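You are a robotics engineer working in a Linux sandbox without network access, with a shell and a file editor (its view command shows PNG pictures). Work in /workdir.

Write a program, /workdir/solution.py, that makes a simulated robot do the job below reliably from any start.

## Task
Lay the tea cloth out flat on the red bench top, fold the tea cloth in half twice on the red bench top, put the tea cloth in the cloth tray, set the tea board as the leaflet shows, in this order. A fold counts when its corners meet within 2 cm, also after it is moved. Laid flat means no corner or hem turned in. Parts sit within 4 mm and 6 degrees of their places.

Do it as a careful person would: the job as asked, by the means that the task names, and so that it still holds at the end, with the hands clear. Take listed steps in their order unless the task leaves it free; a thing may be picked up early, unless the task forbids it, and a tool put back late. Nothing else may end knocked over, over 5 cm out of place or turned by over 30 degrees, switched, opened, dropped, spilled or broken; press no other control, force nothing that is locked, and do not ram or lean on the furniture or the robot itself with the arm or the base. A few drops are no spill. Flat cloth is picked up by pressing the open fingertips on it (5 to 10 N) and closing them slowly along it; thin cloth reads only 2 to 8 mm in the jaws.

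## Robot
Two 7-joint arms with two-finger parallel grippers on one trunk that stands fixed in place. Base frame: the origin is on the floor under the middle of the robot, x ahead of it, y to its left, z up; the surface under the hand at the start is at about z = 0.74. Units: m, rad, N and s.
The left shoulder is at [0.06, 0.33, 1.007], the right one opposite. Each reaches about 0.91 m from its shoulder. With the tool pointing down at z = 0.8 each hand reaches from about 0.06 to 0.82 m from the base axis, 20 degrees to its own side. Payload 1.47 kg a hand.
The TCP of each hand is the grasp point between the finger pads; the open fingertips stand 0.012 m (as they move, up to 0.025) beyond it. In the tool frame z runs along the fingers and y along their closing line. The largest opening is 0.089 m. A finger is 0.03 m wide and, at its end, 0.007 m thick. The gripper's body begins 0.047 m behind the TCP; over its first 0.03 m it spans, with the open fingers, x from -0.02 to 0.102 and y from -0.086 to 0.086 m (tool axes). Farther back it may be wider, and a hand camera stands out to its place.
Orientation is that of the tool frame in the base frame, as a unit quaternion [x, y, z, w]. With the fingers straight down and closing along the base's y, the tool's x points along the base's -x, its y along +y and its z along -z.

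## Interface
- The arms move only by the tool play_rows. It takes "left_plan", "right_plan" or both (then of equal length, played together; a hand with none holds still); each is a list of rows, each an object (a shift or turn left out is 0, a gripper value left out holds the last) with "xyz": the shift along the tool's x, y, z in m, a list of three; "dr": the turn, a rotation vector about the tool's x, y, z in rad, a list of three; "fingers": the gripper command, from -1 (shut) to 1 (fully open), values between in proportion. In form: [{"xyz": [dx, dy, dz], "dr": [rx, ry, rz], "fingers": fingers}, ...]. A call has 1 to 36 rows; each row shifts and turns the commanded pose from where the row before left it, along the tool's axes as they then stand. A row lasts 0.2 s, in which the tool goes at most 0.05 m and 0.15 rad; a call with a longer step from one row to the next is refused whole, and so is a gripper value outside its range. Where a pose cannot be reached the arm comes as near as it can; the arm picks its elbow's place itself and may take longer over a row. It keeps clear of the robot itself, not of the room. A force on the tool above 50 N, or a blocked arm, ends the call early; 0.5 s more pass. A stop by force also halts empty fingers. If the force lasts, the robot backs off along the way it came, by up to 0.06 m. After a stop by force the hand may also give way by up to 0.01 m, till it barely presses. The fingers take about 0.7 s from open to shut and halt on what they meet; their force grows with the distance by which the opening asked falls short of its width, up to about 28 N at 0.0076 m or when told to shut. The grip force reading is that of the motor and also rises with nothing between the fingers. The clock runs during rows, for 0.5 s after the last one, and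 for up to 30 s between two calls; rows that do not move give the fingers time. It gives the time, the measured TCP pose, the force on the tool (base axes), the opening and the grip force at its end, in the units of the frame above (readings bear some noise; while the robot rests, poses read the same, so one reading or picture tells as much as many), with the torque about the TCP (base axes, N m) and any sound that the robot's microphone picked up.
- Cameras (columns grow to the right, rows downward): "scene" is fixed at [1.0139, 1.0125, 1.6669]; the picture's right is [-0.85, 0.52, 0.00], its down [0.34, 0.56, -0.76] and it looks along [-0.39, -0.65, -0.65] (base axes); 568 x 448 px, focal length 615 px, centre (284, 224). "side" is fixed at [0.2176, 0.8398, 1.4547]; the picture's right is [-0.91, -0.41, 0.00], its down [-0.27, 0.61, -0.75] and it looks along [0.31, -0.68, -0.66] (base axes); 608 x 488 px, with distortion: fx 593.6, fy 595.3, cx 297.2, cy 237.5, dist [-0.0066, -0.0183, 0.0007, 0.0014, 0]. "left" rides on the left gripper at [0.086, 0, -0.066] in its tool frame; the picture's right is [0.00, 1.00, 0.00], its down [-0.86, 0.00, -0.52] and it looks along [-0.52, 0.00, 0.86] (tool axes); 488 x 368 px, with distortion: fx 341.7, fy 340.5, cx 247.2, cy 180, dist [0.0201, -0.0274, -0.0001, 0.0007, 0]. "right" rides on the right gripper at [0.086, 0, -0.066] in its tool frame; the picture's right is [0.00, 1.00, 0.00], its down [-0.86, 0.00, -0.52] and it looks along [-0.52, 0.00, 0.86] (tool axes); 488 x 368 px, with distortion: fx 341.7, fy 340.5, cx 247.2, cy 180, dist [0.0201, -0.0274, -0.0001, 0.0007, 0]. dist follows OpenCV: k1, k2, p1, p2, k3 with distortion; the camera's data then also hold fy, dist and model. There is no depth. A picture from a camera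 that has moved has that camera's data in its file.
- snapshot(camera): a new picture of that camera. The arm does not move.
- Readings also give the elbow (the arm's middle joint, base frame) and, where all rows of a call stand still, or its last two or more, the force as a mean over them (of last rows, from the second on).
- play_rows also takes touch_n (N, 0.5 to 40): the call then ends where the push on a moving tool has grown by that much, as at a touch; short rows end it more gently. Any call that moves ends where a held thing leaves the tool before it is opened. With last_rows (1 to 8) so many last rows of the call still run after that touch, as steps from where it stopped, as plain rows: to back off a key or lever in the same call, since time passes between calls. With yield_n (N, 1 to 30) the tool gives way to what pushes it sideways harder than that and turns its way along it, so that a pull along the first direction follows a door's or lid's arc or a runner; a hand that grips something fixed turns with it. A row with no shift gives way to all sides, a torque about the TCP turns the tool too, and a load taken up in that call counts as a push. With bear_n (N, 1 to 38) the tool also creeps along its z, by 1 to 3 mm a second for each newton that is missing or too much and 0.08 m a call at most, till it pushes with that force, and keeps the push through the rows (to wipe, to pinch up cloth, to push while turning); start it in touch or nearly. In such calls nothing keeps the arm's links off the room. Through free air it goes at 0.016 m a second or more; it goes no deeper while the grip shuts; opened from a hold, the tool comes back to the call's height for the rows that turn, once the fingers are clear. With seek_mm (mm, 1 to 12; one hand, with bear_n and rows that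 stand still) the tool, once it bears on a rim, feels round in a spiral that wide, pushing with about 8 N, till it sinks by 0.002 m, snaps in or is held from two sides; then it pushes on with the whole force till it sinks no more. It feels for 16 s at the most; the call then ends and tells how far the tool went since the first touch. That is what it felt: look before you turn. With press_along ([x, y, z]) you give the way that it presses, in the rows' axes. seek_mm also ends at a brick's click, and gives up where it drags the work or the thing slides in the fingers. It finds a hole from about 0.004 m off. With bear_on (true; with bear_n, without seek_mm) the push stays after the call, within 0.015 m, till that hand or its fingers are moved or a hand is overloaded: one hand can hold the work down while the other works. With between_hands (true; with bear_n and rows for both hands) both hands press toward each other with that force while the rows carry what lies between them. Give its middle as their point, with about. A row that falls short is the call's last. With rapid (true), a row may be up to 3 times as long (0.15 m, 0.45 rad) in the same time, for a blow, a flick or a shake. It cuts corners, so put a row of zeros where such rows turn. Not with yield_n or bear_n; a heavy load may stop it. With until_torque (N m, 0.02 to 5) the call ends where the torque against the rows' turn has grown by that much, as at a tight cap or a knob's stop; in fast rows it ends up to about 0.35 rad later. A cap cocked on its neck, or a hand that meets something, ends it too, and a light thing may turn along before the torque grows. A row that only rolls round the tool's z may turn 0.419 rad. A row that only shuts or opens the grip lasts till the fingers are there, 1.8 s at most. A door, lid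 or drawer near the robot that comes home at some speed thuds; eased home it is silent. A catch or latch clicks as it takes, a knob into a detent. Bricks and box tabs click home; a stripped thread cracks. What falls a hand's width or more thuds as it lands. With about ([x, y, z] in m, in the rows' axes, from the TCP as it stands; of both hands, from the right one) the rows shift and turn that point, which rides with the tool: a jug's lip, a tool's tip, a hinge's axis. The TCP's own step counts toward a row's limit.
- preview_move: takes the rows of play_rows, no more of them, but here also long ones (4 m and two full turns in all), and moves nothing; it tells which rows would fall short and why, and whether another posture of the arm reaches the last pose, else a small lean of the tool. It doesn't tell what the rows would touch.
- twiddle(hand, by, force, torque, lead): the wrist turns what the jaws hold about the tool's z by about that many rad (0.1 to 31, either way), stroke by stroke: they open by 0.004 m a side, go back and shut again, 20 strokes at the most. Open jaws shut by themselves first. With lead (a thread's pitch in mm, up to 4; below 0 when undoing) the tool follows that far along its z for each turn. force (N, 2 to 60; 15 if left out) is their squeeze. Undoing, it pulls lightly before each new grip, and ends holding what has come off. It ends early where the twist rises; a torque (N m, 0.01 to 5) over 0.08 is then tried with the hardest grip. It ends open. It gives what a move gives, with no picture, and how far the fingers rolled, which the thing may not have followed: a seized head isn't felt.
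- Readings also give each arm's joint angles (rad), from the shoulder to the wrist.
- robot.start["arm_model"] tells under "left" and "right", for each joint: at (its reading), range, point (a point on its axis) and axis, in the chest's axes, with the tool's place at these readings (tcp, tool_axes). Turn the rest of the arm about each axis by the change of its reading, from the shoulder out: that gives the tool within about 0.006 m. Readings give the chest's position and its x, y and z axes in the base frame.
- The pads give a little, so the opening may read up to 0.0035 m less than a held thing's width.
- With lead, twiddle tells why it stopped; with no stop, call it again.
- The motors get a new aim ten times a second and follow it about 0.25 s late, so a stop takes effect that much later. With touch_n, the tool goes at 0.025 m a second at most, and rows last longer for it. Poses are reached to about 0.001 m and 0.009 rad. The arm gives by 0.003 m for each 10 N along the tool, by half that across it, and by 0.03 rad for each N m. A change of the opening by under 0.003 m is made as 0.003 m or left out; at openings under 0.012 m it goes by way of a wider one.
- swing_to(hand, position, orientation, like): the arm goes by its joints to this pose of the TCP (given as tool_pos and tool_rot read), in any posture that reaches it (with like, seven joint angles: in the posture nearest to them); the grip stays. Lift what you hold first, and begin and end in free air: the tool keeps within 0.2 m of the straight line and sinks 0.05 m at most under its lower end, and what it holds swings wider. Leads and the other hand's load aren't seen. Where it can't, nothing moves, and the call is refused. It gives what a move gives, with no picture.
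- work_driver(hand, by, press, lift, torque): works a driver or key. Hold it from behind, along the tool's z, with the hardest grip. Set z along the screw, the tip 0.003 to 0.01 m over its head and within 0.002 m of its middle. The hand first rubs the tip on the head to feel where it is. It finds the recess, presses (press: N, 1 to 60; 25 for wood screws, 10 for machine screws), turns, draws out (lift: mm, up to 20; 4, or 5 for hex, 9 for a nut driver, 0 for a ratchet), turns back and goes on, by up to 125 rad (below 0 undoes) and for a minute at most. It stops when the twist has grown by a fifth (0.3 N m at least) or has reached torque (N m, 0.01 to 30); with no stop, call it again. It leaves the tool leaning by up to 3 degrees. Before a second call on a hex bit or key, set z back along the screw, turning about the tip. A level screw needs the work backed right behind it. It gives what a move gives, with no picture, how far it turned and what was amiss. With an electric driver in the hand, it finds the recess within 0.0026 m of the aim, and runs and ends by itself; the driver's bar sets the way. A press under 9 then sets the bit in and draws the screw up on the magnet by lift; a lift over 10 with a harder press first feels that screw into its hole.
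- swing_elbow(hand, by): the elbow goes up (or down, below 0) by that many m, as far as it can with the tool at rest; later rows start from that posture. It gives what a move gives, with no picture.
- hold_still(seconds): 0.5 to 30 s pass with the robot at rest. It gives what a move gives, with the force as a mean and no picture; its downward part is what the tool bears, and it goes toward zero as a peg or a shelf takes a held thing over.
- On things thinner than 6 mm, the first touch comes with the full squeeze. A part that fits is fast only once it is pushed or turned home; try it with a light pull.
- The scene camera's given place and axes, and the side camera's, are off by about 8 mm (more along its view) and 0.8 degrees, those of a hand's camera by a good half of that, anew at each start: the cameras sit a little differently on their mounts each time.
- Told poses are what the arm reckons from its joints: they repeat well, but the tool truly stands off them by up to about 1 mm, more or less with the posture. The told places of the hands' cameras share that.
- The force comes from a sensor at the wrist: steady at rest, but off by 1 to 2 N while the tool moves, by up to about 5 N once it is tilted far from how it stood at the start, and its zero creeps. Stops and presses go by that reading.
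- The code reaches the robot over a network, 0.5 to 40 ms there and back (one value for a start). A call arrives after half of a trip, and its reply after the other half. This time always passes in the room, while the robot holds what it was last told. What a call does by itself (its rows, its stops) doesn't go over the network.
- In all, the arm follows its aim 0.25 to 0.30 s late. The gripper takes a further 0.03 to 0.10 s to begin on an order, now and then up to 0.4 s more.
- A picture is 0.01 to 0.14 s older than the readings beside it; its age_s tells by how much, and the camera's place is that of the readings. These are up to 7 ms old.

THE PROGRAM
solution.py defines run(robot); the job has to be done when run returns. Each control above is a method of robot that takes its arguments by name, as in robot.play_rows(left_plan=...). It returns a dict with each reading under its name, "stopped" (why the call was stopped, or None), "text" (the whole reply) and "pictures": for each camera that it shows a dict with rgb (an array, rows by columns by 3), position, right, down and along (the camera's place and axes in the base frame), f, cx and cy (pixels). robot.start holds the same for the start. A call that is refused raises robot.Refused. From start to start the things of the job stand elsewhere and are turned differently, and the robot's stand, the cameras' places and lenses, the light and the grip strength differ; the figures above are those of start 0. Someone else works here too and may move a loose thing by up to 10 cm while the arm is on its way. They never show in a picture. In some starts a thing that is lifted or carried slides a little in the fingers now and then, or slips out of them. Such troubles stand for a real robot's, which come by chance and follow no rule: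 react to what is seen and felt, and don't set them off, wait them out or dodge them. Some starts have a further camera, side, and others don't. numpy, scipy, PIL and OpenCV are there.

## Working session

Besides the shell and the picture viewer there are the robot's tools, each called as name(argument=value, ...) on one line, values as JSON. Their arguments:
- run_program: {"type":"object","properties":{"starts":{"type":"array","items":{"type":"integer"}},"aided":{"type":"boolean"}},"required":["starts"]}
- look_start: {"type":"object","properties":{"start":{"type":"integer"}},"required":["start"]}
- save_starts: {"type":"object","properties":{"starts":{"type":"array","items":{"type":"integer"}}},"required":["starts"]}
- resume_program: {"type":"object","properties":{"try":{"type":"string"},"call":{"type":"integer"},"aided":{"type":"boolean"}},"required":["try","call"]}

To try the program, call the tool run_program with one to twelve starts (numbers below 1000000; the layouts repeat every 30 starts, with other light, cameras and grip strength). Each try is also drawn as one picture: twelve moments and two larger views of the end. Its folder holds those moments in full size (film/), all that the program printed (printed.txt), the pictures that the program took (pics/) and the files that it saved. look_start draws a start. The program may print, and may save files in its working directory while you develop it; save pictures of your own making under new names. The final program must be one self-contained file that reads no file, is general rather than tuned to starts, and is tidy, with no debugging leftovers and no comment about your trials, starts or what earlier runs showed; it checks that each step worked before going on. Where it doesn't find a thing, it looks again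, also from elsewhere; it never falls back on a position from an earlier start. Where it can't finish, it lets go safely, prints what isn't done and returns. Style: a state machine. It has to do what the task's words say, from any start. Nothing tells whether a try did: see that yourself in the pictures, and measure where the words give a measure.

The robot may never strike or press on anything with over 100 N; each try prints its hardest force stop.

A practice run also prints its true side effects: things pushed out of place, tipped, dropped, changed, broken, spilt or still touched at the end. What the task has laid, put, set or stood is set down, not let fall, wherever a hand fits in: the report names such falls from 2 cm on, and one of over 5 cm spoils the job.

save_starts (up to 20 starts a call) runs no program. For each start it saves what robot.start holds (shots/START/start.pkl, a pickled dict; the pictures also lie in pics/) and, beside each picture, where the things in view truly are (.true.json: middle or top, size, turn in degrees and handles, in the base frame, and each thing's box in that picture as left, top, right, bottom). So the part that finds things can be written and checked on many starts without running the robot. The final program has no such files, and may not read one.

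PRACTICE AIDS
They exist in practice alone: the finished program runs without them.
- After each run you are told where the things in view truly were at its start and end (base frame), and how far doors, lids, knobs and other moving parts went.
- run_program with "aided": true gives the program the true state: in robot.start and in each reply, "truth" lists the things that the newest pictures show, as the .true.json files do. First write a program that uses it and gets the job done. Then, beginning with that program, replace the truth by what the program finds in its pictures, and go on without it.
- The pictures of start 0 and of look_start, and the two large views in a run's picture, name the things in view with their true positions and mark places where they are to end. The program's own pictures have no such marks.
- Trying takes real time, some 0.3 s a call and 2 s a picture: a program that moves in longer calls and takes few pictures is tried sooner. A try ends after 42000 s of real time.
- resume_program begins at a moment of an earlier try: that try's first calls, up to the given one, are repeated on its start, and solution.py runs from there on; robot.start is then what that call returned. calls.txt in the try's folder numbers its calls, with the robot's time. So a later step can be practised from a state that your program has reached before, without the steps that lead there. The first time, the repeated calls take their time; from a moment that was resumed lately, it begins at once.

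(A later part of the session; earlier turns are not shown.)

```bash
cd /workdir; ls dev; wc -l dev/m_*.py dev/x_dbg.py dev/e30.py dev/mk.sh; cat dev/mk.sh; cat dev/head.py 2>/dev/null; cat dev/m_geo.py dev/m_arm.py
```

```text
base0.py
cols.sh
e1.py
e10.py
e11.py
e12.py
e13.py
e14.py
e15.py
e16.py
e17.py
e18.py
e19.py
e2.py
e20.py
e21.py
e22.py
e23.py
e24.py
e25.py
e26.py
e26_good.py
e27.py
e28.py
e29.py
e3.py
e30.py
e4.py
e5.py
e6.py
e7.py
e8.py
e9.py
head.py
held.py
kite.py
last.sh
lay.py
ld.py
m_arm.py
m_bench.py
m_cloth.py
m_geo.py
m_job.py
m_parts.py
m_view.py
mk.sh
mock.py
mock2.py
mock3.py
mont.py
mounts071.pkl
names.py
old_cloth.py
osh.sh
pics.sh
rows.sh
seq.sh
show.sh
t1.py
t2.py
tipshow.py
tuck.py
variant.txt
vis0.py
x_cloth.py
x_dbg.py
x_truth.py
zoom.py
  113 dev/m_arm.py
  303 dev/m_bench.py
  597 dev/m_cloth.py
  126 dev/m_geo.py
  156 dev/m_job.py
  254 dev/m_parts.py
  101 dev/m_view.py
  107 dev/x_dbg.py
    1 dev/e30.py
    3 dev/mk.sh
 1761 total
#!/bin/bash
cd /workdir/dev; cat head.py m_geo.py m_arm.py m_view.py m_bench.py m_parts.py m_cloth.py m_job.py x_dbg.py "$@" > ../solution.py; python3 -m py_compile ../solution.py && rm -rf ../__pycache__
python3 /workdir/dev/names.py
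import numpy as np, cv2, json, pickle, os, sys
from collections import namedtuple
from scipy import ndimage, optimize, spatial
from scipy.spatial.transform import Rotation as Rot
START = int(os.getcwd().split('start')[-1].split('_')[0]) if 'start' in os.getcwd() else 0
_log = open('log.txt', 'a') if 'runs' in os.getcwd() else sys.stdout
def log(*a): print(' '.join(str(x) for x in a).replace(', ', ' ').replace(' 0.', ' .').replace('[0.', '[.').replace('-0.', '-.').replace('np.float64', ''), file=_log, flush=True)
np.set_printoptions(precision=3, suppress=True, linewidth=200)
def truth(rep, name): return [t for t in rep.get('truth', []) if t['name'] == name]
PI = np.pi
HANDS = ("left", "right")
OTHER = {"left": "right", "right": "left"}
SIDE = {"left": 1.0, "right": -1.0}
SHOULDER = {"left": np.array([0.06, 0.33, 1.007]), "right": np.array([0.06, -0.33, 1.007])}
BENCH_Z = 0.74
OPEN = 0.089
CAMERA_AT = np.array([0.086, 0.0, -0.066])
CAMERA_AXES = np.array([[0, 1, 0], [-0.855, 0, -0.518], [-0.518, 0, 0.855]]).T
CAMERA_TILT = 0.545
HAND_BALLS = np.array([  # x, y, z in the tool frame and radius
    [0, 0, 0.005, 0.022], [0, 0.03, -0.055, 0.04], [0, -0.03, -0.055, 0.04], [0, 0, -0.11, 0.058],
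    [-0.03, 0, -0.11, 0.035], [0.088, 0, -0.072, 0.03], [0, 0, -0.18, 0.05], [0, 0, -0.25, 0.06]])


class Trouble(Exception):
    """A step did not come out as it should."""


def wrap(angle):
    return (angle + PI) % (2 * PI) - PI


def norm(v):
    return np.linalg.norm(v, axis=-1)


def unit(v):
    return np.asarray(v, float) / max(norm(v), 1e-12)


def heading(angle):
    return np.array([np.cos(angle), np.sin(angle)])


def angle_of(v):
    return float(np.arctan2(v[1], v[0]))


def across(v):
    return np.array([-v[1], v[0]])


def turned(v, angle):
    return np.asarray(v, float) @ np.array([heading(angle), across(heading(angle))])


def above(xy, height):
    return np.array([xy[0], xy[1], BENCH_Z + height])


def tip_length(width):
    """How far the fingertips stand beyond the TCP at an opening."""
    return np.sqrt(0.055 ** 2 - (width / 2 - 0.009) ** 2) - 0.030


def finger_command(width):
    return float(np.clip(2 * width / OPEN - 1, -1, 1))


# A pose is [x, y, z, yaw, lean x, lean y]. The hand's camera looks along the yaw, the
# jaws close across it, and the lean is the way in which the fingers tip from straight down.

def rotation(pose):
    lean = Rot.from_rotvec([pose[5], -pose[4], 0]).as_matrix()
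    return lean @ Rot.from_euler("z", pose[3]).as_matrix() @ np.diag([-1.0, 1.0, -1.0])


def easy_yaw(hand, point):
    """The yaw at which the last joint stands in the middle of its range."""
    return angle_of(point[:2] - SHOULDER[hand][:2]) + PI


def twist(hand, point, yaw):
    return wrap(yaw - easy_yaw(hand, point))


def flange_of(hand, pose):
    """Where the last joint is, seen from the shoulder."""
    return pose[:3] - 0.2467 * rotation(pose)[:, 2] - SHOULDER[hand]


def wrist_distance(hand, pose):
    z, flange = rotation(pose)[:, 2], flange_of(hand, pose)
    return norm(flange - 0.076 * unit(flange - z * (flange @ z)))


def reach(hand, xy):
    return norm(np.asarray(xy)[..., :2] - SHOULDER[hand][:2])


def pose_at(hand, point, yaw, lean=(0, 0), beyond=0.0):
    """The pose with the spot `beyond` the TCP at a point, leaning outward if the reach needs it."""
    point = np.asarray(point, float)
    outward = unit(point[:2] - SHOULDER[hand][:2])
    for extra in np.arange(0, 0.9, 0.01):
        pose = np.r_[point, yaw, np.add(lean, extra * outward)]
        pose[:3] -= beyond * rotation(pose)[:, 2]
        if wrist_distance(hand, pose) < 0.636:
            break
    return pose


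def view_pose(target, distance, yaw, tilt=CAMERA_TILT, hand=None):
    """The pose that aims a hand's camera at a target. The full tilt looks straight down; with
    the hand named, it looks as much aslant as keeps the wrist in reach and away from the shoulder."""
    outward = unit(target[:2] - SHOULDER[hand][:2]) if hand else 0
    for extra in sorted(np.arange(-0.6, 0.9, 0.02), key=abs):
        pose = np.r_[0, 0, 0, yaw, extra * outward - tilt * heading(yaw)]
        pose[:3] = target - rotation(pose) @ (CAMERA_AT + distance * CAMERA_AXES[:, 2])
        if not hand or wrist_distance(hand, pose) < 0.63 and norm(flange_of(hand, pose)[:2]) > 0.28:
            break
    return pose


def hand_balls(hand, pose):
    R = rotation(pose)
    centres = pose[:3] + HAND_BALLS[:, :3] @ R.T
    inward = unit(SHOULDER[hand] - centres[-1])
    centres = np.vstack([centres, centres[-1] + 0.076 * unit(inward - R[:, 2] * (inward @ R[:, 2]))])
    return centres, np.r_[HAND_BALLS[:, 3], 0.06]


def hand_gap(left, right):
    (a, ra), (b, rb) = hand_balls("left", left), hand_balls("right", right)
    return (norm(a[:, None] - b[None]) - ra[:, None] - rb[None]).min()
HOME = {"left": np.array([0.44, 0.45, 1.1, PI, 0, 0]), "right": np.array([0.44, -0.27, 1.1, PI, 0, 0])}


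class Arms:
    """Moves both arms through lists of poses and keeps the last readings."""

    def __init__(self, robot):
        self.robot = robot
        self.last = robot.start
        self.mounts = {hand: np.zeros(6) for hand in HANDS}
        self.rest = {"left": pose_at("left", [0.42, 0.58, 1.08], PI), "right": pose_at("right", [0.42, -0.35, 1.08], PI)}

    def pose(self, hand):
        R = Rot.from_quat(self.last[hand + "_tool_rot"]).as_matrix()
        lean = unit(R[:2, 2]) * np.arctan2(norm(R[:2, 2]), -R[2, 2])
        level = Rot.from_rotvec([lean[1], -lean[0], 0]).as_matrix().T @ R
        return np.r_[self.last[hand + "_tool_pos"], angle_of(-level[:, 0]), lean]

    def width(self, hand):
        return self.last[hand + "_width"]

    def tip(self, hand):
        pose = self.pose(hand)
        return pose[:3] + tip_length(self.width(hand)) * rotation(pose)[:, 2]

    def force(self, hand):
        return np.array(self.last.get(hand + "_mean force", self.last[hand + "_ft_force"]))

    def play(self, plans, **options):
        self.last = self.robot.play_rows(**{hand + "_plan": rows for hand, rows in plans.items()}, **options)
        return self.last["stopped"]

    def rows(self, ways, step, turn):
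        tracks = {}
        for hand, way in ways.items():
            track = np.vstack([self.pose(hand), way])
            track[:, 3] = [easy_yaw(hand, p) + twist(hand, p, p[3]) for p in track]
            tracks[hand] = track
        legs = np.diff(np.array(list(tracks.values())), axis=1)
        counts = np.ceil(np.maximum(norm(legs[..., :3]) / step, norm(legs[..., 3:]) / turn).max(0) + 1e-6).astype(int)
        plans = {}
        for hand, track in tracks.items():
            poses = np.vstack([track[:1]] + [np.linspace(track[i], track[i + 1], n + 1)[1:] for i, n in enumerate(counts)])
            turns = [rotation(p) for p in poses]
            plans[hand] = [{"xyz": (turns[i].T @ (poses[i + 1, :3] - poses[i, :3])).tolist(),
                            "dr": Rot.from_matrix(turns[i].T @ turns[i + 1]).as_rotvec().tolist()}
                           for i in range(len(poses) - 1)]
        return plans

    def move(self, ways, step=0.045, turn=0.13, width=None, **options):
        """Takes each hand through its poses. Returns why it stopped if options allow a stop."""
        ways = {hand: np.atleast_2d(way) for hand, way in ways.items()}
        if step <= 0.005:
            self.wait(0.5)
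        plans = self.rows(ways, step, turn)
        if width is not None:
            for rows in plans.values():
                rows[0]["fingers"] = finger_command(width)
        for first in range(0, len(next(iter(plans.values()))), 36):
            stopped = self.play({hand: rows[first:first + 36] for hand, rows in plans.items()}, **options)
            if stopped and options:
                return stopped
            if stopped:
                raise Trouble("a move was stopped: " + str(stopped))
        for hand, way in ways.items():
            if norm(self.pose(hand)[:3] - way[-1, :3]) > 0.015:
                log("SHORT", hand, way[-1], self.pose(hand), self.last[hand + "_joint angles"])
                raise Trouble("the %s hand fell short" % hand)
        return None

    def shift(self, hands, by, **options):
        return self.move({hand: self.pose(hand) + np.r_[by, 0, 0, 0] for hand in hands}, **options)

    def grip(self, hands, width):
        self.play({hand: [{"fingers": finger_command(width)}] for hand in hands})

    def wait(self, seconds):
        self.last = self.robot.hold_still(seconds=seconds)

    def swing(self, hand, pose):
        """Goes to a pose by the joints, into the posture with the elbow up and the wrist untwisted."""
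        bearing = easy_yaw(hand, pose) - PI
        like = [-SIDE[hand] * bearing, -0.3, 0, 2.0, 0, 1.4, 0]
        self.last = self.robot.swing_to(hand=hand, position=pose[:3].tolist(), like=like,
                                        orientation=Rot.from_matrix(rotation(pose)).as_quat().tolist())

    def straighten(self, hand):
        """Brings back an elbow that has wandered aside. The hand has to be at rest."""
        elbow = np.array(self.last[hand + "_elbow"]) - SHOULDER[hand]
        if abs(elbow[:2] @ across(unit(flange_of(hand, self.pose(hand))[:2]))) > 0.1 or elbow[2] < 0.2:
            dbg(log, "straighten", hand, elbow)
            self.move({hand: HOME[hand]})
            self.swing(hand, HOME[hand])
            self.move({hand: self.rest[hand]})

    def view(self, hand, settle=0.5):
        self.wait(settle)
        self.shot = self.robot.snapshot(camera=hand)
        view = View(self.shot["pictures"][hand], self.width(hand), self.mounts[hand])
        view.hide(*self.balls(OTHER[hand]))
        return view

    def balls(self, hand):
        """Balls that cover an arm as it stands."""
        centres, radii = hand_balls(hand, self.pose(hand))
        elbow = np.array(self.last[hand + "_elbow"])
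        links = np.vstack([np.linspace(centres[-1], elbow, 7)[1:], np.linspace(elbow, SHOULDER[hand], 5)[1:]])
        return np.vstack([centres, links]), np.r_[radii, np.full(len(links), 0.065)]

    def clearance(self, hand, pose):
        """The gap that a hand would have to the other arm."""
        (a, ra), (b, rb) = hand_balls(hand, pose), self.balls(OTHER[hand])
        return (norm(a[:, None] - b[None]) - ra[:, None] - rb[None]).min()
```

```bash
cd /workdir; cat dev/m_cloth.py | head -420
```

```text
CLOTH_SIDE = 0.295
SHUT_TIP = tip_length(0.003)
PLEAT = 0.055
HEM_INSET = 0.014


def tips_at(hand, xy, height, yaw, lean=(0, 0)):
    """The pose with the shut fingertips at a height over a place of the bench."""
    return pose_at(hand, above(xy, height), yaw, lean, beyond=SHUT_TIP)


def outline_of(mask, grid):
    """The edge of a region, anticlockwise, as points 2 mm apart."""
    found = cv2.findContours(mask.astype(np.uint8), cv2.RETR_EXTERNAL, cv2.CHAIN_APPROX_NONE)[0]
    edge = max(found, key=len)[:, 0, ::-1].astype(float)
    edge = grid.low + grid.cell * ndimage.gaussian_filter1d(edge, 1.5, axis=0, mode="wrap")
    edge = np.vstack([edge, edge[:1]])
    run = np.r_[0, np.cumsum(norm(np.diff(edge, axis=0)))]
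    even = np.arange(0, run[-1], 0.002)
    edge = np.c_[np.interp(even, run, edge[:, 0]), np.interp(even, run, edge[:, 1])]
    return edge if cv2.contourArea(edge.astype(np.float32), True) > 0 else edge[::-1]


def fit_line(points):
    way = np.linalg.svd(points - points.mean(0), full_matrices=False)[2][0]
    return points.mean(0), way * np.sign(way @ (points[-1] - points[0]) + 1e-12)


def crossing(first, second):
    (p, e), (q, f) = first, second
    return p + e * np.linalg.solve(np.c_[e, -f], q - p)[0]


Hem = namedtuple("Hem", "way length")
Corner = namedtuple("Corner", "at hems skew")


def corners_of(edge):
    """The corners of an outline, with the straight edges that leave them."""
    ahead, behind = np.roll(edge, -9, 0) - edge, np.roll(edge, 9, 0) - edge
    bend = np.arctan2(ahead[:, 0] * behind[:, 1] - ahead[:, 1] * behind[:, 0], (ahead * behind).sum(1)) % (2 * PI)
    corners = []
    for i in np.flatnonzero((bend == ndimage.minimum_filter1d(bend, 15, mode="wrap")) & (bend < 2.3)):
        lines, hems = [], []
        for way in (1, -1):
            points = edge[(i + way * np.arange(160)) % len(edge)]
            count = 10
            while count < 159:
                sag = (points[3:count + 1] - points[3]) @ across(unit(points[count + 1] - points[3]))
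                if abs(sag).max() > 0.003 + 0.00005 * count:
                    break
                count += 1
            lines.append(fit_line(points[3:min(count, 36)]))
            hems.append(Hem(lines[-1][1], count * 0.002))
        angle = np.arccos(np.clip(hems[0].way @ hems[1].way, -1, 1))
        if 0.5 < angle < 2.3:
            tip = crossing(*lines)
            corners.append(Corner(tip if norm(tip - edge[i]) < 0.008 else edge[i], hems, abs(angle - PI / 2)))
    return corners


def quad_of(edge):
    """The four corners that the straight sides of a roughly rectangular outline make."""
    box = cv2.boxPoints(cv2.minAreaRect((edge * 1000).astype(np.float32))) / 1000
    lines = []
    for p, q in zip(box, np.roll(box, -1, 0)):
        along, off = (edge - p) @ unit(q - p) / norm(q - p), abs((edge - p) @ across(unit(q - p)))
        points = edge[(along > 0.1) & (along < 0.9) & (off < 0.03)]
        lines.append(fit_line(points if len(points) >= 10 else np.array([p, q])))
    return np.array([crossing(lines[i - 1], lines[i]) for i in range(4)])


class Sight:
    """The cloth as it lies in a picture."""

    def __init__(self, view, grid, allowed, level):
        image, shown = view.plan(grid, BENCH_Z + level, view.tints())
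        mask = shown & allowed & (image[..., 0] > 0.3) & (image[..., 1] > -0.17) & (image[..., 2] > -0.9)
        mask = ndimage.binary_opening(ndimage.binary_closing(mask, iterations=2))
        mask = largest(ndimage.binary_fill_holes(mask))
        self.area = mask.sum() * grid.cell ** 2
        if self.area < 0.004:
            raise Trouble("the cloth is not in view")
        self.edge = outline_of(mask, grid)
        self.centre = grid.points()[mask].mean(0)
        depth = ndimage.distance_transform_edt(mask)
        self.core = grid.points()[depth > 0.8 * depth.max()]
        room = ndimage.distance_transform_edt(shown & allowed) * grid.cell
        self.corners = [c for c in corners_of(self.edge) if grid.sample(room, c.at) > 0.004]
        self.quad = quad_of(self.edge)
        self.sides = norm(self.quad - np.roll(self.quad, 1, 0))
        self.middles = (self.quad + np.roll(self.quad, 1, 0)) / 2
        self.tips, self.cuts = map(np.array, zip(*[self.corner_near(i) for i in range(4)]))

    def corner_near(self, i):
        """Where the hems at a corner of the quad meet, and how far short of that the cloth ends."""
        corner = self.quad[i]
        out = unit(unit(corner - self.quad[i - 1]) + unit(corner - self.quad[i - 3]))
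        at = np.argmax(self.edge @ out)
        lines = [fit_line(self.edge[(at + way * np.arange(14, 34)) % len(self.edge)]) for way in (1, -1)]
        if abs(lines[0][1] @ lines[1][1]) > 0.6:
            return self.edge[at], 0.05
        tip = crossing(*lines)
        return tip, (tip - self.edge[at]) @ out

    def dent(self):
        """How far the outline falls back from the quad, away from its corners."""
        inward = np.array([(self.edge - p) @ across(unit(q - p)) for p, q in zip(self.quad, np.roll(self.quad, -1, 0))])
        return abs(inward).min(0)[norm(self.edge[:, None] - self.quad).min(1) > 0.02].max()

    def open_share(self):
        return self.area / CLOTH_SIDE ** 2

    def is_flat(self):
        return self.open_share() > 0.975 and self.sides.min() > 0.288 and self.cuts.max() < 0.0095 and self.dent() < 0.007

    def is_stack(self):
        return 0.12 < self.sides.min() and self.sides.max() < 0.175 and self.dent() < 0.02

    def best_hem(self):
        """The two corners that most likely end a whole hem, or None."""
        best = (-np.inf, None)
        for i, p in enumerate(self.corners):
            for q in self.corners[:i]:
                length, way = norm(q.at - p.at), unit(q.at - p.at)
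                if 0.24 < length < 0.315 and min(max(h.way @ way for h in p.hems), max(-h.way @ way for h in q.hems)) > 0.9:
                    score = sum(min(h.length, 0.15) for h in p.hems + q.hems) - 0.5 * (p.skew + q.skew) - 8 * max(0.288 - length, 0)
                    best = max(best, (score, (p.at, q.at)), key=lambda option: option[0])
        return best[1]


def side_bearing(hand):
    """The way in which a hand faces the cloth that hangs from the other."""
    return -SIDE[hand] * (PI / 2 - 0.2)


def hanging_mask(view):
    """The cloth that hangs into a picture taken from the side."""
    image = view.tints()
    mask = (image[..., 0] > 0.25) & (image[..., 1] > -0.15) & (view.clear > 0)
    return ndimage.binary_opening(ndimage.binary_closing(mask, iterations=2))


def hung_at(pose, offsets):
    """Where points of a hanging cloth are, given from the fingertips and turning with the hand."""
    return pose[:3] + SHUT_TIP * rotation(pose)[:, 2] + offsets @ Rot.from_euler("z", pose[3]).as_matrix().T


def tip_from_views(views, clear):
    """The low point of a hanging cloth at which most pictures show a tip before the clear bench."""
    cells = np.mgrid[-0.14:0.14:0.004, -0.14:0.14:0.004, 0.012:0.13:0.004].reshape(3, -1).T
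    offsets = cells - [0, 0, hung_at(views[-1][1], np.zeros(3))[2] - BENCH_Z]
    votes = np.zeros(len(cells))
    for view, pose in views:
        mask = hanging_mask(view)
        under = cv2.dilate(np.roll(mask, 1, 0).astype(np.uint8), np.ones((10, 21), np.uint8), anchor=(10, 9))
        tips = np.argwhere(mask & (under == 0))[:, ::-1]
        tips = tips[clear(view.ground(tips, BENCH_Z))] if len(tips) else tips
        pixels = view.project(hung_at(pose, offsets))
        if len(tips):
            votes += np.exp(-spatial.KDTree(tips).query(pixels, distance_upper_bound=30)[0] ** 2 / 200)
        votes -= np.minimum(lookup(ndimage.distance_transform_edt(~mask & (view.clear > 0)), pixels) / 20, 1) ** 2
    best = np.argmax(np.where(votes > 1.3, votes - 20 * cells[:, 2], -np.inf))
    dbg(log, "votes", votes[best], cells[best])
    return offsets[best] if votes[best] > 1.3 else None


def lay_track(length, drag):
    """How far a hand still has to go, and its height, as it lays down what hangs from it."""
    arc = [(1.0, 1.0, 1.0), (0.66, 0.79, 0.5), (0.24, 0.39, 0.3), (0.06, 0.16, 0.2)]
    return ([(length + drag + 0.025, length + 0.025)]
            + [(length * far + drag * share, length * high) for far, high, share in arc] + [(0, 0.01)])


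class Cloth:
    """Looks at the cloth, pinches it and lets it go."""

    def __init__(self, arms, bench):
        self.arms, self.bench = arms, bench
        self.inward = {}

    def look(self, hand, at, distance=0.5, level=0.002, within=None):
        grid = Grid(at - 0.3, at + 0.3, 0.0015)
        self.arms.move({hand: view_pose(above(at - [0.06 * distance, 0], 0), distance, PI, hand=hand)}, width=OPEN)
        view = self.arms.view(hand)
        sight = Sight(view, grid, within.distance(grid.points()) < 0.04 if within else self.bench.open_cells(grid), level)
        dbg(show_sight, self, view, sight, grid)
        return sight

    def retire(self, hands):
        self.arms.move({hand: [self.arms.pose(hand) + [0, 0, 0.08, 0, 0, 0], self.arms.rest[hand]] for hand in hands})

    def holds(self, hand):
        return 0.0006 < self.arms.width(hand) < 0.012

    def let_go(self):
        """Lays down whatever hangs from the hands, and takes them away."""
        arms, zone = self.arms, self.bench.zone
        holders = [hand for hand in HANDS if self.holds(hand) and arms.tip(hand)[2] > BENCH_Z + 0.04]
        for hand in HANDS:
            if hand not in holders and norm(arms.pose(hand)[:3] - arms.rest[hand][:3]) > 0.03:
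                arms.grip([hand], np.clip(arms.width(hand) + 0.02, 0.05, OPEN))
                arms.move({hand: arms.pose(hand) + [0, 0, 0.06, 0, 0, 0]}, step=0.02, rapid=False)
                arms.move({hand: arms.rest[hand]}, rapid=False)
        if holders:
            arms.move({hand: [tips_at(hand, zone + [far, SIDE[hand] * 0.1], high, arms.pose(hand)[3])
                              for far, high in ((0.05, 0.3), (0.02, 0.15), (-0.1, 0.03))] for hand in holders}, step=0.03, rapid=False)
            arms.grip(holders, 0.05)
            arms.shift(holders, [0, 0, 0.05], step=0.02, rapid=False)
            self.retire(holders)

    def grip_yaw(self, hand, place, way, turn=None):
        """The yaw for jaws that close along a way; with a turn, they are to lay out the cloth afterwards."""
        ends = [] if turn is None else [self.bench.zone + [x, SIDE[hand] * 0.15] for x in (-0.15, 0.15)]
        changes = np.array([0] + [turn + easy_yaw(hand, place) - easy_yaw(hand, end) for end in ends])

        def cost(yaw):
            strain = abs(twist(hand, place, yaw) + changes).max()
            facing = heading(yaw + (turn or 0))
            return max(strain, 2.2) + 10 * max(strain - 2.8, 0) + max(facing[1] * SIDE[hand], 0) + 0.05 * facing[0]
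        return min((angle_of(way) + PI / 2, angle_of(way) - PI / 2), key=cost)

    def pinch(self, grips, width, lead=1.0, lift=0.025):
        """Gathers a pleat. Each hand's grip is the place of its outer finger, the way to its inner
        finger and its yaw; with a lead of 1 the inner finger stays put, with 0 both move alike."""
        arms = self.arms
        ways = {}
        for hand, (place, inward, yaw) in grips.items():
            middle = place + inward * (width / 2 + 0.0035)
            ways[hand] = [pose_at(hand, above(middle, z), yaw, beyond=tip_length(width)) for z in (0.12, 0.035)]
        arms.move(ways, width=width)
        for hand in grips:
            arms.shift([hand], [0, 0, BENCH_Z - 0.008 - arms.tip(hand)[2]], step=0.005, touch_n=3)
        self.inward.update({hand: rotation(arms.pose(hand)).T @ np.r_[grips[hand][1], 0] for hand in grips})
        self.slide_jaws(grips, np.r_[np.arange(width, 0.0125, -0.006), 0], lead, 9)
        arms.shift(grips, [0, 0, lift], step=0.0125)
        dbg(st, arms, "held", grips)
        if not all(self.holds(hand) for hand in grips):
            raise Trouble("the pinch holds no cloth")

    def slide_jaws(self, hands, widths, lead, force):
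        plans = {hand: [{}, {}] + [{"fingers": finger_command(new), "xyz": (self.inward[hand] * lead * (old - new) / 2).tolist()}
                                   for old, new in zip(widths, widths[1:])] + [{}] for hand in hands}
        self.arms.play(plans, bear_n=force)

    def unpinch(self, hands, width=PLEAT, lead=1.0, floor=0.002):
        """Presses the pleats down and draws them out again."""
        arms = self.arms
        arms.move({hand: arms.pose(hand) + [0, 0, BENCH_Z + floor - arms.tip(hand)[2], 0, 0, 0] for hand in hands}, step=0.01)
        self.slide_jaws(hands, np.r_[0.003, np.arange(0.012, width + 0.008, 0.006)], lead, 6)
        arms.shift(hands, [0, 0, 0.04], step=0.02, rapid=False)

    def slip_off(self, hand, width, *then):
        """Opens a hand a little and draws it back along its fingers."""
        arms = self.arms
        arms.grip([hand], width)
        pose = arms.pose(hand)
        arms.move({hand: [pose - np.r_[0.033 * rotation(pose)[:, 2], 0, 0, 0], *then]}, step=0.02)


class Spreader(Cloth):
    """Gets the cloth to lie flat."""

    def take_up(self, sight, turn):
        """Takes the cloth by the top of a heap, or else by a pleat, and lifts it. Returns the hand."""
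        arms = self.arms
        place = sight.core[np.argmax(sight.core @ heading(turn))]
        hand = "left" if reach("left", place) < max(reach("right", place), 0.62) else "right"
        arms.move({OTHER[hand]: arms.rest[OTHER[hand]]})
        if sight.open_share() < 0.6:
            arms.move({hand: [tips_at(hand, place, z, PI) for z in (0.13, 0.075)]}, width=0.04)
            arms.move({hand: tips_at(hand, place, 0.02, PI)}, step=0.005, touch_n=2)
            arms.grip([hand], 0)
            dbg(st, arms, "ridge", [hand])
        if not self.holds(hand):
            self.pinch({hand: (place - [0, 0.03], heading(PI / 2), PI)}, 0.06, 0)
        arms.move({hand: tips_at(hand, place, 0.38, PI)}, step=0.03)
        return hand

    def set_heap(self, hand, place):
        self.arms.move({hand: [tips_at(hand, place, z, PI) for z in (0.38, 0.04)]}, step=0.03)
        self.arms.grip([hand], 0.05)
        self.arms.shift([hand], [0, 0, 0.05], step=0.02, rapid=False)
        self.retire([hand])

    def hang(self, holder, height, turn=0.0):
        """The pose in which a hand lets the cloth hang over the work place."""
        return tips_at(holder, self.bench.zone, height, easy_yaw(holder, self.bench.zone) + SIDE[holder] * turn)

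    def hanging_tip(self, holder, height):
        """Turns the hanging cloth before the other hand's camera. Returns its lowest tip."""
        arms, viewer, zone = self.arms, OTHER[holder], self.bench.zone
        post = view_pose(above(zone, 0.1), 0.36, side_bearing(viewer), -0.55)
        plane = np.mgrid[-0.12:0.12:0.004, 0.004:0.1:0.004]
        plane = above(zone, 0) + plane[0, ..., None] * np.r_[across(heading(post[3])), 0] + plane[1, ..., None] * [0, 0, 1]
        for _ in range(5):
            arms.move({holder: self.hang(holder, height, 2.0), viewer: post})
            view = arms.view(viewer, 0.8)
            cloth = lookup(hanging_mask(view), view.project(plane))
            lowest = plane[cloth][:, 2].min() - BENCH_Z if cloth.sum() > 20 else 0.145
            height = float(np.clip(height + 0.055 - lowest, 0.16, 0.47))
            if 0.006 < lowest < 0.1:
                break
        views = []
        for turn in np.linspace(2.0, -1.0, 6):
            arms.move({holder: self.hang(holder, height, turn)})
            views.append((arms.view(viewer, 0.6), arms.pose(holder)))
        tip = tip_from_views(views, lambda points: abs(points[:, :2] - zone).max(1) < 0.22)
        dbg(check_tip, self, views, tip)
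        if tip is None:
            raise Trouble("no tip of the hanging cloth shows")
        return tip

    def take_tip(self, holder, tip):
        """The free hand takes a hanging tip from the side, and the holder lets go. Returns who holds."""
        arms, taker = self.arms, OTHER[holder]
        length = -tip[2]
        way = heading(side_bearing(taker))
        ahead = np.r_[way, 0]
        pose = min((self.hang(holder, length + 0.13, turn) for turn in np.linspace(-1.0, 2.2, 17)),
                   key=lambda pose: hung_at(pose, tip) @ ahead + 0.005 * heading(pose[3])[1] * SIDE[holder])
        aim = hung_at(pose, tip) + [0, 0, 0.012]

        def sideways(point):
            return pose_at(taker, point, angle_of(way), way * (PI / 2 - 0.3), beyond=0.008)

        arms.move({holder: pose, taker: sideways(aim - 0.15 * ahead + [0, 0, 0.04])})
        arms.move({taker: sideways(aim - 0.06 * ahead)}, width=0.075)
        arms.move({taker: sideways(aim)}, step=0.02)
        arms.grip([taker], 0)
        dbg(st, arms, "air")
        if not self.holds(taker):
            arms.shift([taker], -0.15 * ahead + [0, 0, 0.04], width=OPEN)
            return holder
        span = max(0.75 * length, 0.1)
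        arms.move({hand: tips_at(hand, self.bench.zone + [0, SIDE[hand] * span / 2], 0.4, -SIDE[hand] * PI / 2, [0, -SIDE[hand] * 0.45])
                   for hand in HANDS}, step=0.03)
        arms.grip([holder], OPEN)
        arms.shift([holder], [0, SIDE[holder] * 0.15, 0.03])
        return taker

    def look_past(self, holder):
        """Looks at the cloth with the free hand, and returns the corners that show."""
        corners = self.look(OTHER[holder], self.bench.zone - [0, SIDE[holder] * 0.03]).corners
        if not corners:
            raise Trouble("no corner of the cloth shows")
        return corners

    def lay_kite(self, holder, length):
        """Lays down what hangs from one hand, so that its lowest corner trails flat. Returns that corner."""
        bench, side = self.bench, SIDE[holder]
        end = np.array([max(bench.zone[0] - 0.2, bench.near + 0.01), bench.zone[1] + side * 0.15])
        while reach(holder, end) < 0.27:
            end[0] += 0.005
        depth = min(bench.far - 0.04, bench.zone[0] + 0.2) - end[0]
        trail = heading(-side * max(np.arccos(min(depth / (length + 0.07), 1)), 0.5))
        poses = [tips_at(holder, end + trail * far, high, -side * PI / 2) for far, high in lay_track(length, 0.045)]
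        self.arms.move({holder: poses[0], OTHER[holder]: self.arms.rest[OTHER[holder]]})
        self.arms.move({holder: poses[1:]}, step=0.03)
        return max(self.look_past(holder), key=lambda corner: corner.at @ trail)

    def pinch_hem(self, hand, corner, hem, width, skip=0.0):
        """Pinches along a hem while the other hand holds the cloth."""
        way, other = corner.hems[hem].way, corner.hems[1 - hem].way
        place = corner.at + way * (0.008 + skip) + HEM_INSET * unit(other - way * (other @ way))
        turn = wrap(PI / 2 - angle_of(SIDE[hand] * (place + way * width - self.arms.tip(OTHER[hand])[:2])))
        self.pinch({hand: (place, way, self.grip_yaw(hand, place, way, turn))}, width)

    def open_kite(self, holder, length):
        """From a hold on one corner, lays the cloth out by a second one. Returns whether that one showed."""
        hand = OTHER[holder]
        corner = self.lay_kite(holder, length)
        hem = int(corner.hems[1].length > corner.hems[0].length)
        self.pinch_hem(hand, corner, hem, 0.07, np.clip(corner.hems[hem].length - 0.085, 0, 0.05))
        self.lay_pair(1, 0.255, 0.42, holder)
        self.unpinch([hand])
        self.retire([hand])
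        corner = max(self.look_past(holder), key=lambda corner: corner.at[0])
        hem = int(np.argmax([hem.way @ unit(self.arms.tip(holder)[:2] - corner.at) for hem in corner.hems]))
        if corner.hems[hem].length < 0.07 or corner.hems[1 - hem].length < 0.06 or corner.skew > 0.3:
            self.arms.move({holder: tips_at(holder, self.bench.zone, 0.43, -SIDE[holder] * PI / 2), hand: self.arms.rest[hand]})
            return False
        self.pinch_hem(hand, corner, hem, PLEAT)
        self.lay_pair(-1, 0.29, 0.32, holder, SIDE[holder] * 0.04)
        self.arms.grip([holder], 0.05)
        self.retire([holder])
        self.unpinch([hand])
        self.retire([hand])
        return True

    def stretch(self, most):
        arms = self.arms
        apart = arms.tip("left") - arms.tip("right")
        arms.move({hand: arms.pose(hand) + np.r_[SIDE[hand] * unit(apart) * (most - norm(apart)) / 2, 0, 0, 0] for hand in HANDS},
                  step=0.005, touch_n=1.5)
        dbg(log, "stretch", norm(apart), norm(arms.tip("left") - arms.tip("right")))
        return norm(arms.tip("left") - arms.tip("right"))

    def lay_pair(self, trail, length, most, fixed=None, aside=0.0):
        """Lifts what both hands hold, squares it to the robot and lays it down, trailing to +x or -x."""
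        arms, zone = self.arms, self.bench.zone
        apart = (arms.tip("left") - arms.tip("right"))[:2]
        middle = (arms.tip("left") + arms.tip("right"))[:2] / 2
        turn = wrap(PI / 2 - angle_of(apart))
        yaws = {hand: arms.pose(hand)[3] for hand in HANDS}
        turns = {hand: 0 if hand == fixed else turn for hand in HANDS}

        def both(centre, high, span, done, lean):
            line = heading(angle_of(apart) + done * turn)
            return {hand: tips_at(hand, centre + SIDE[hand] * line * span / 2, high, yaws[hand] + done * turns[hand],
                                  -SIDE[hand] * lean * line) for hand in HANDS}

        def follow(stages, step):
            arms.move({hand: [stage[hand] for stage in stages] for hand in HANDS}, step=step)

        def crowding(end):
            places = [end + [0, SIDE[hand] * (most - 0.04 + 0.1 * (hand != fixed)) / 2] for hand in HANDS]
            return max(0.025 - self.bench.surroundings(places)[0].min(), 0)

        x = max(zone[0] - trail * (CLOTH_SIDE / 2 - HEM_INSET), 0.28)
```

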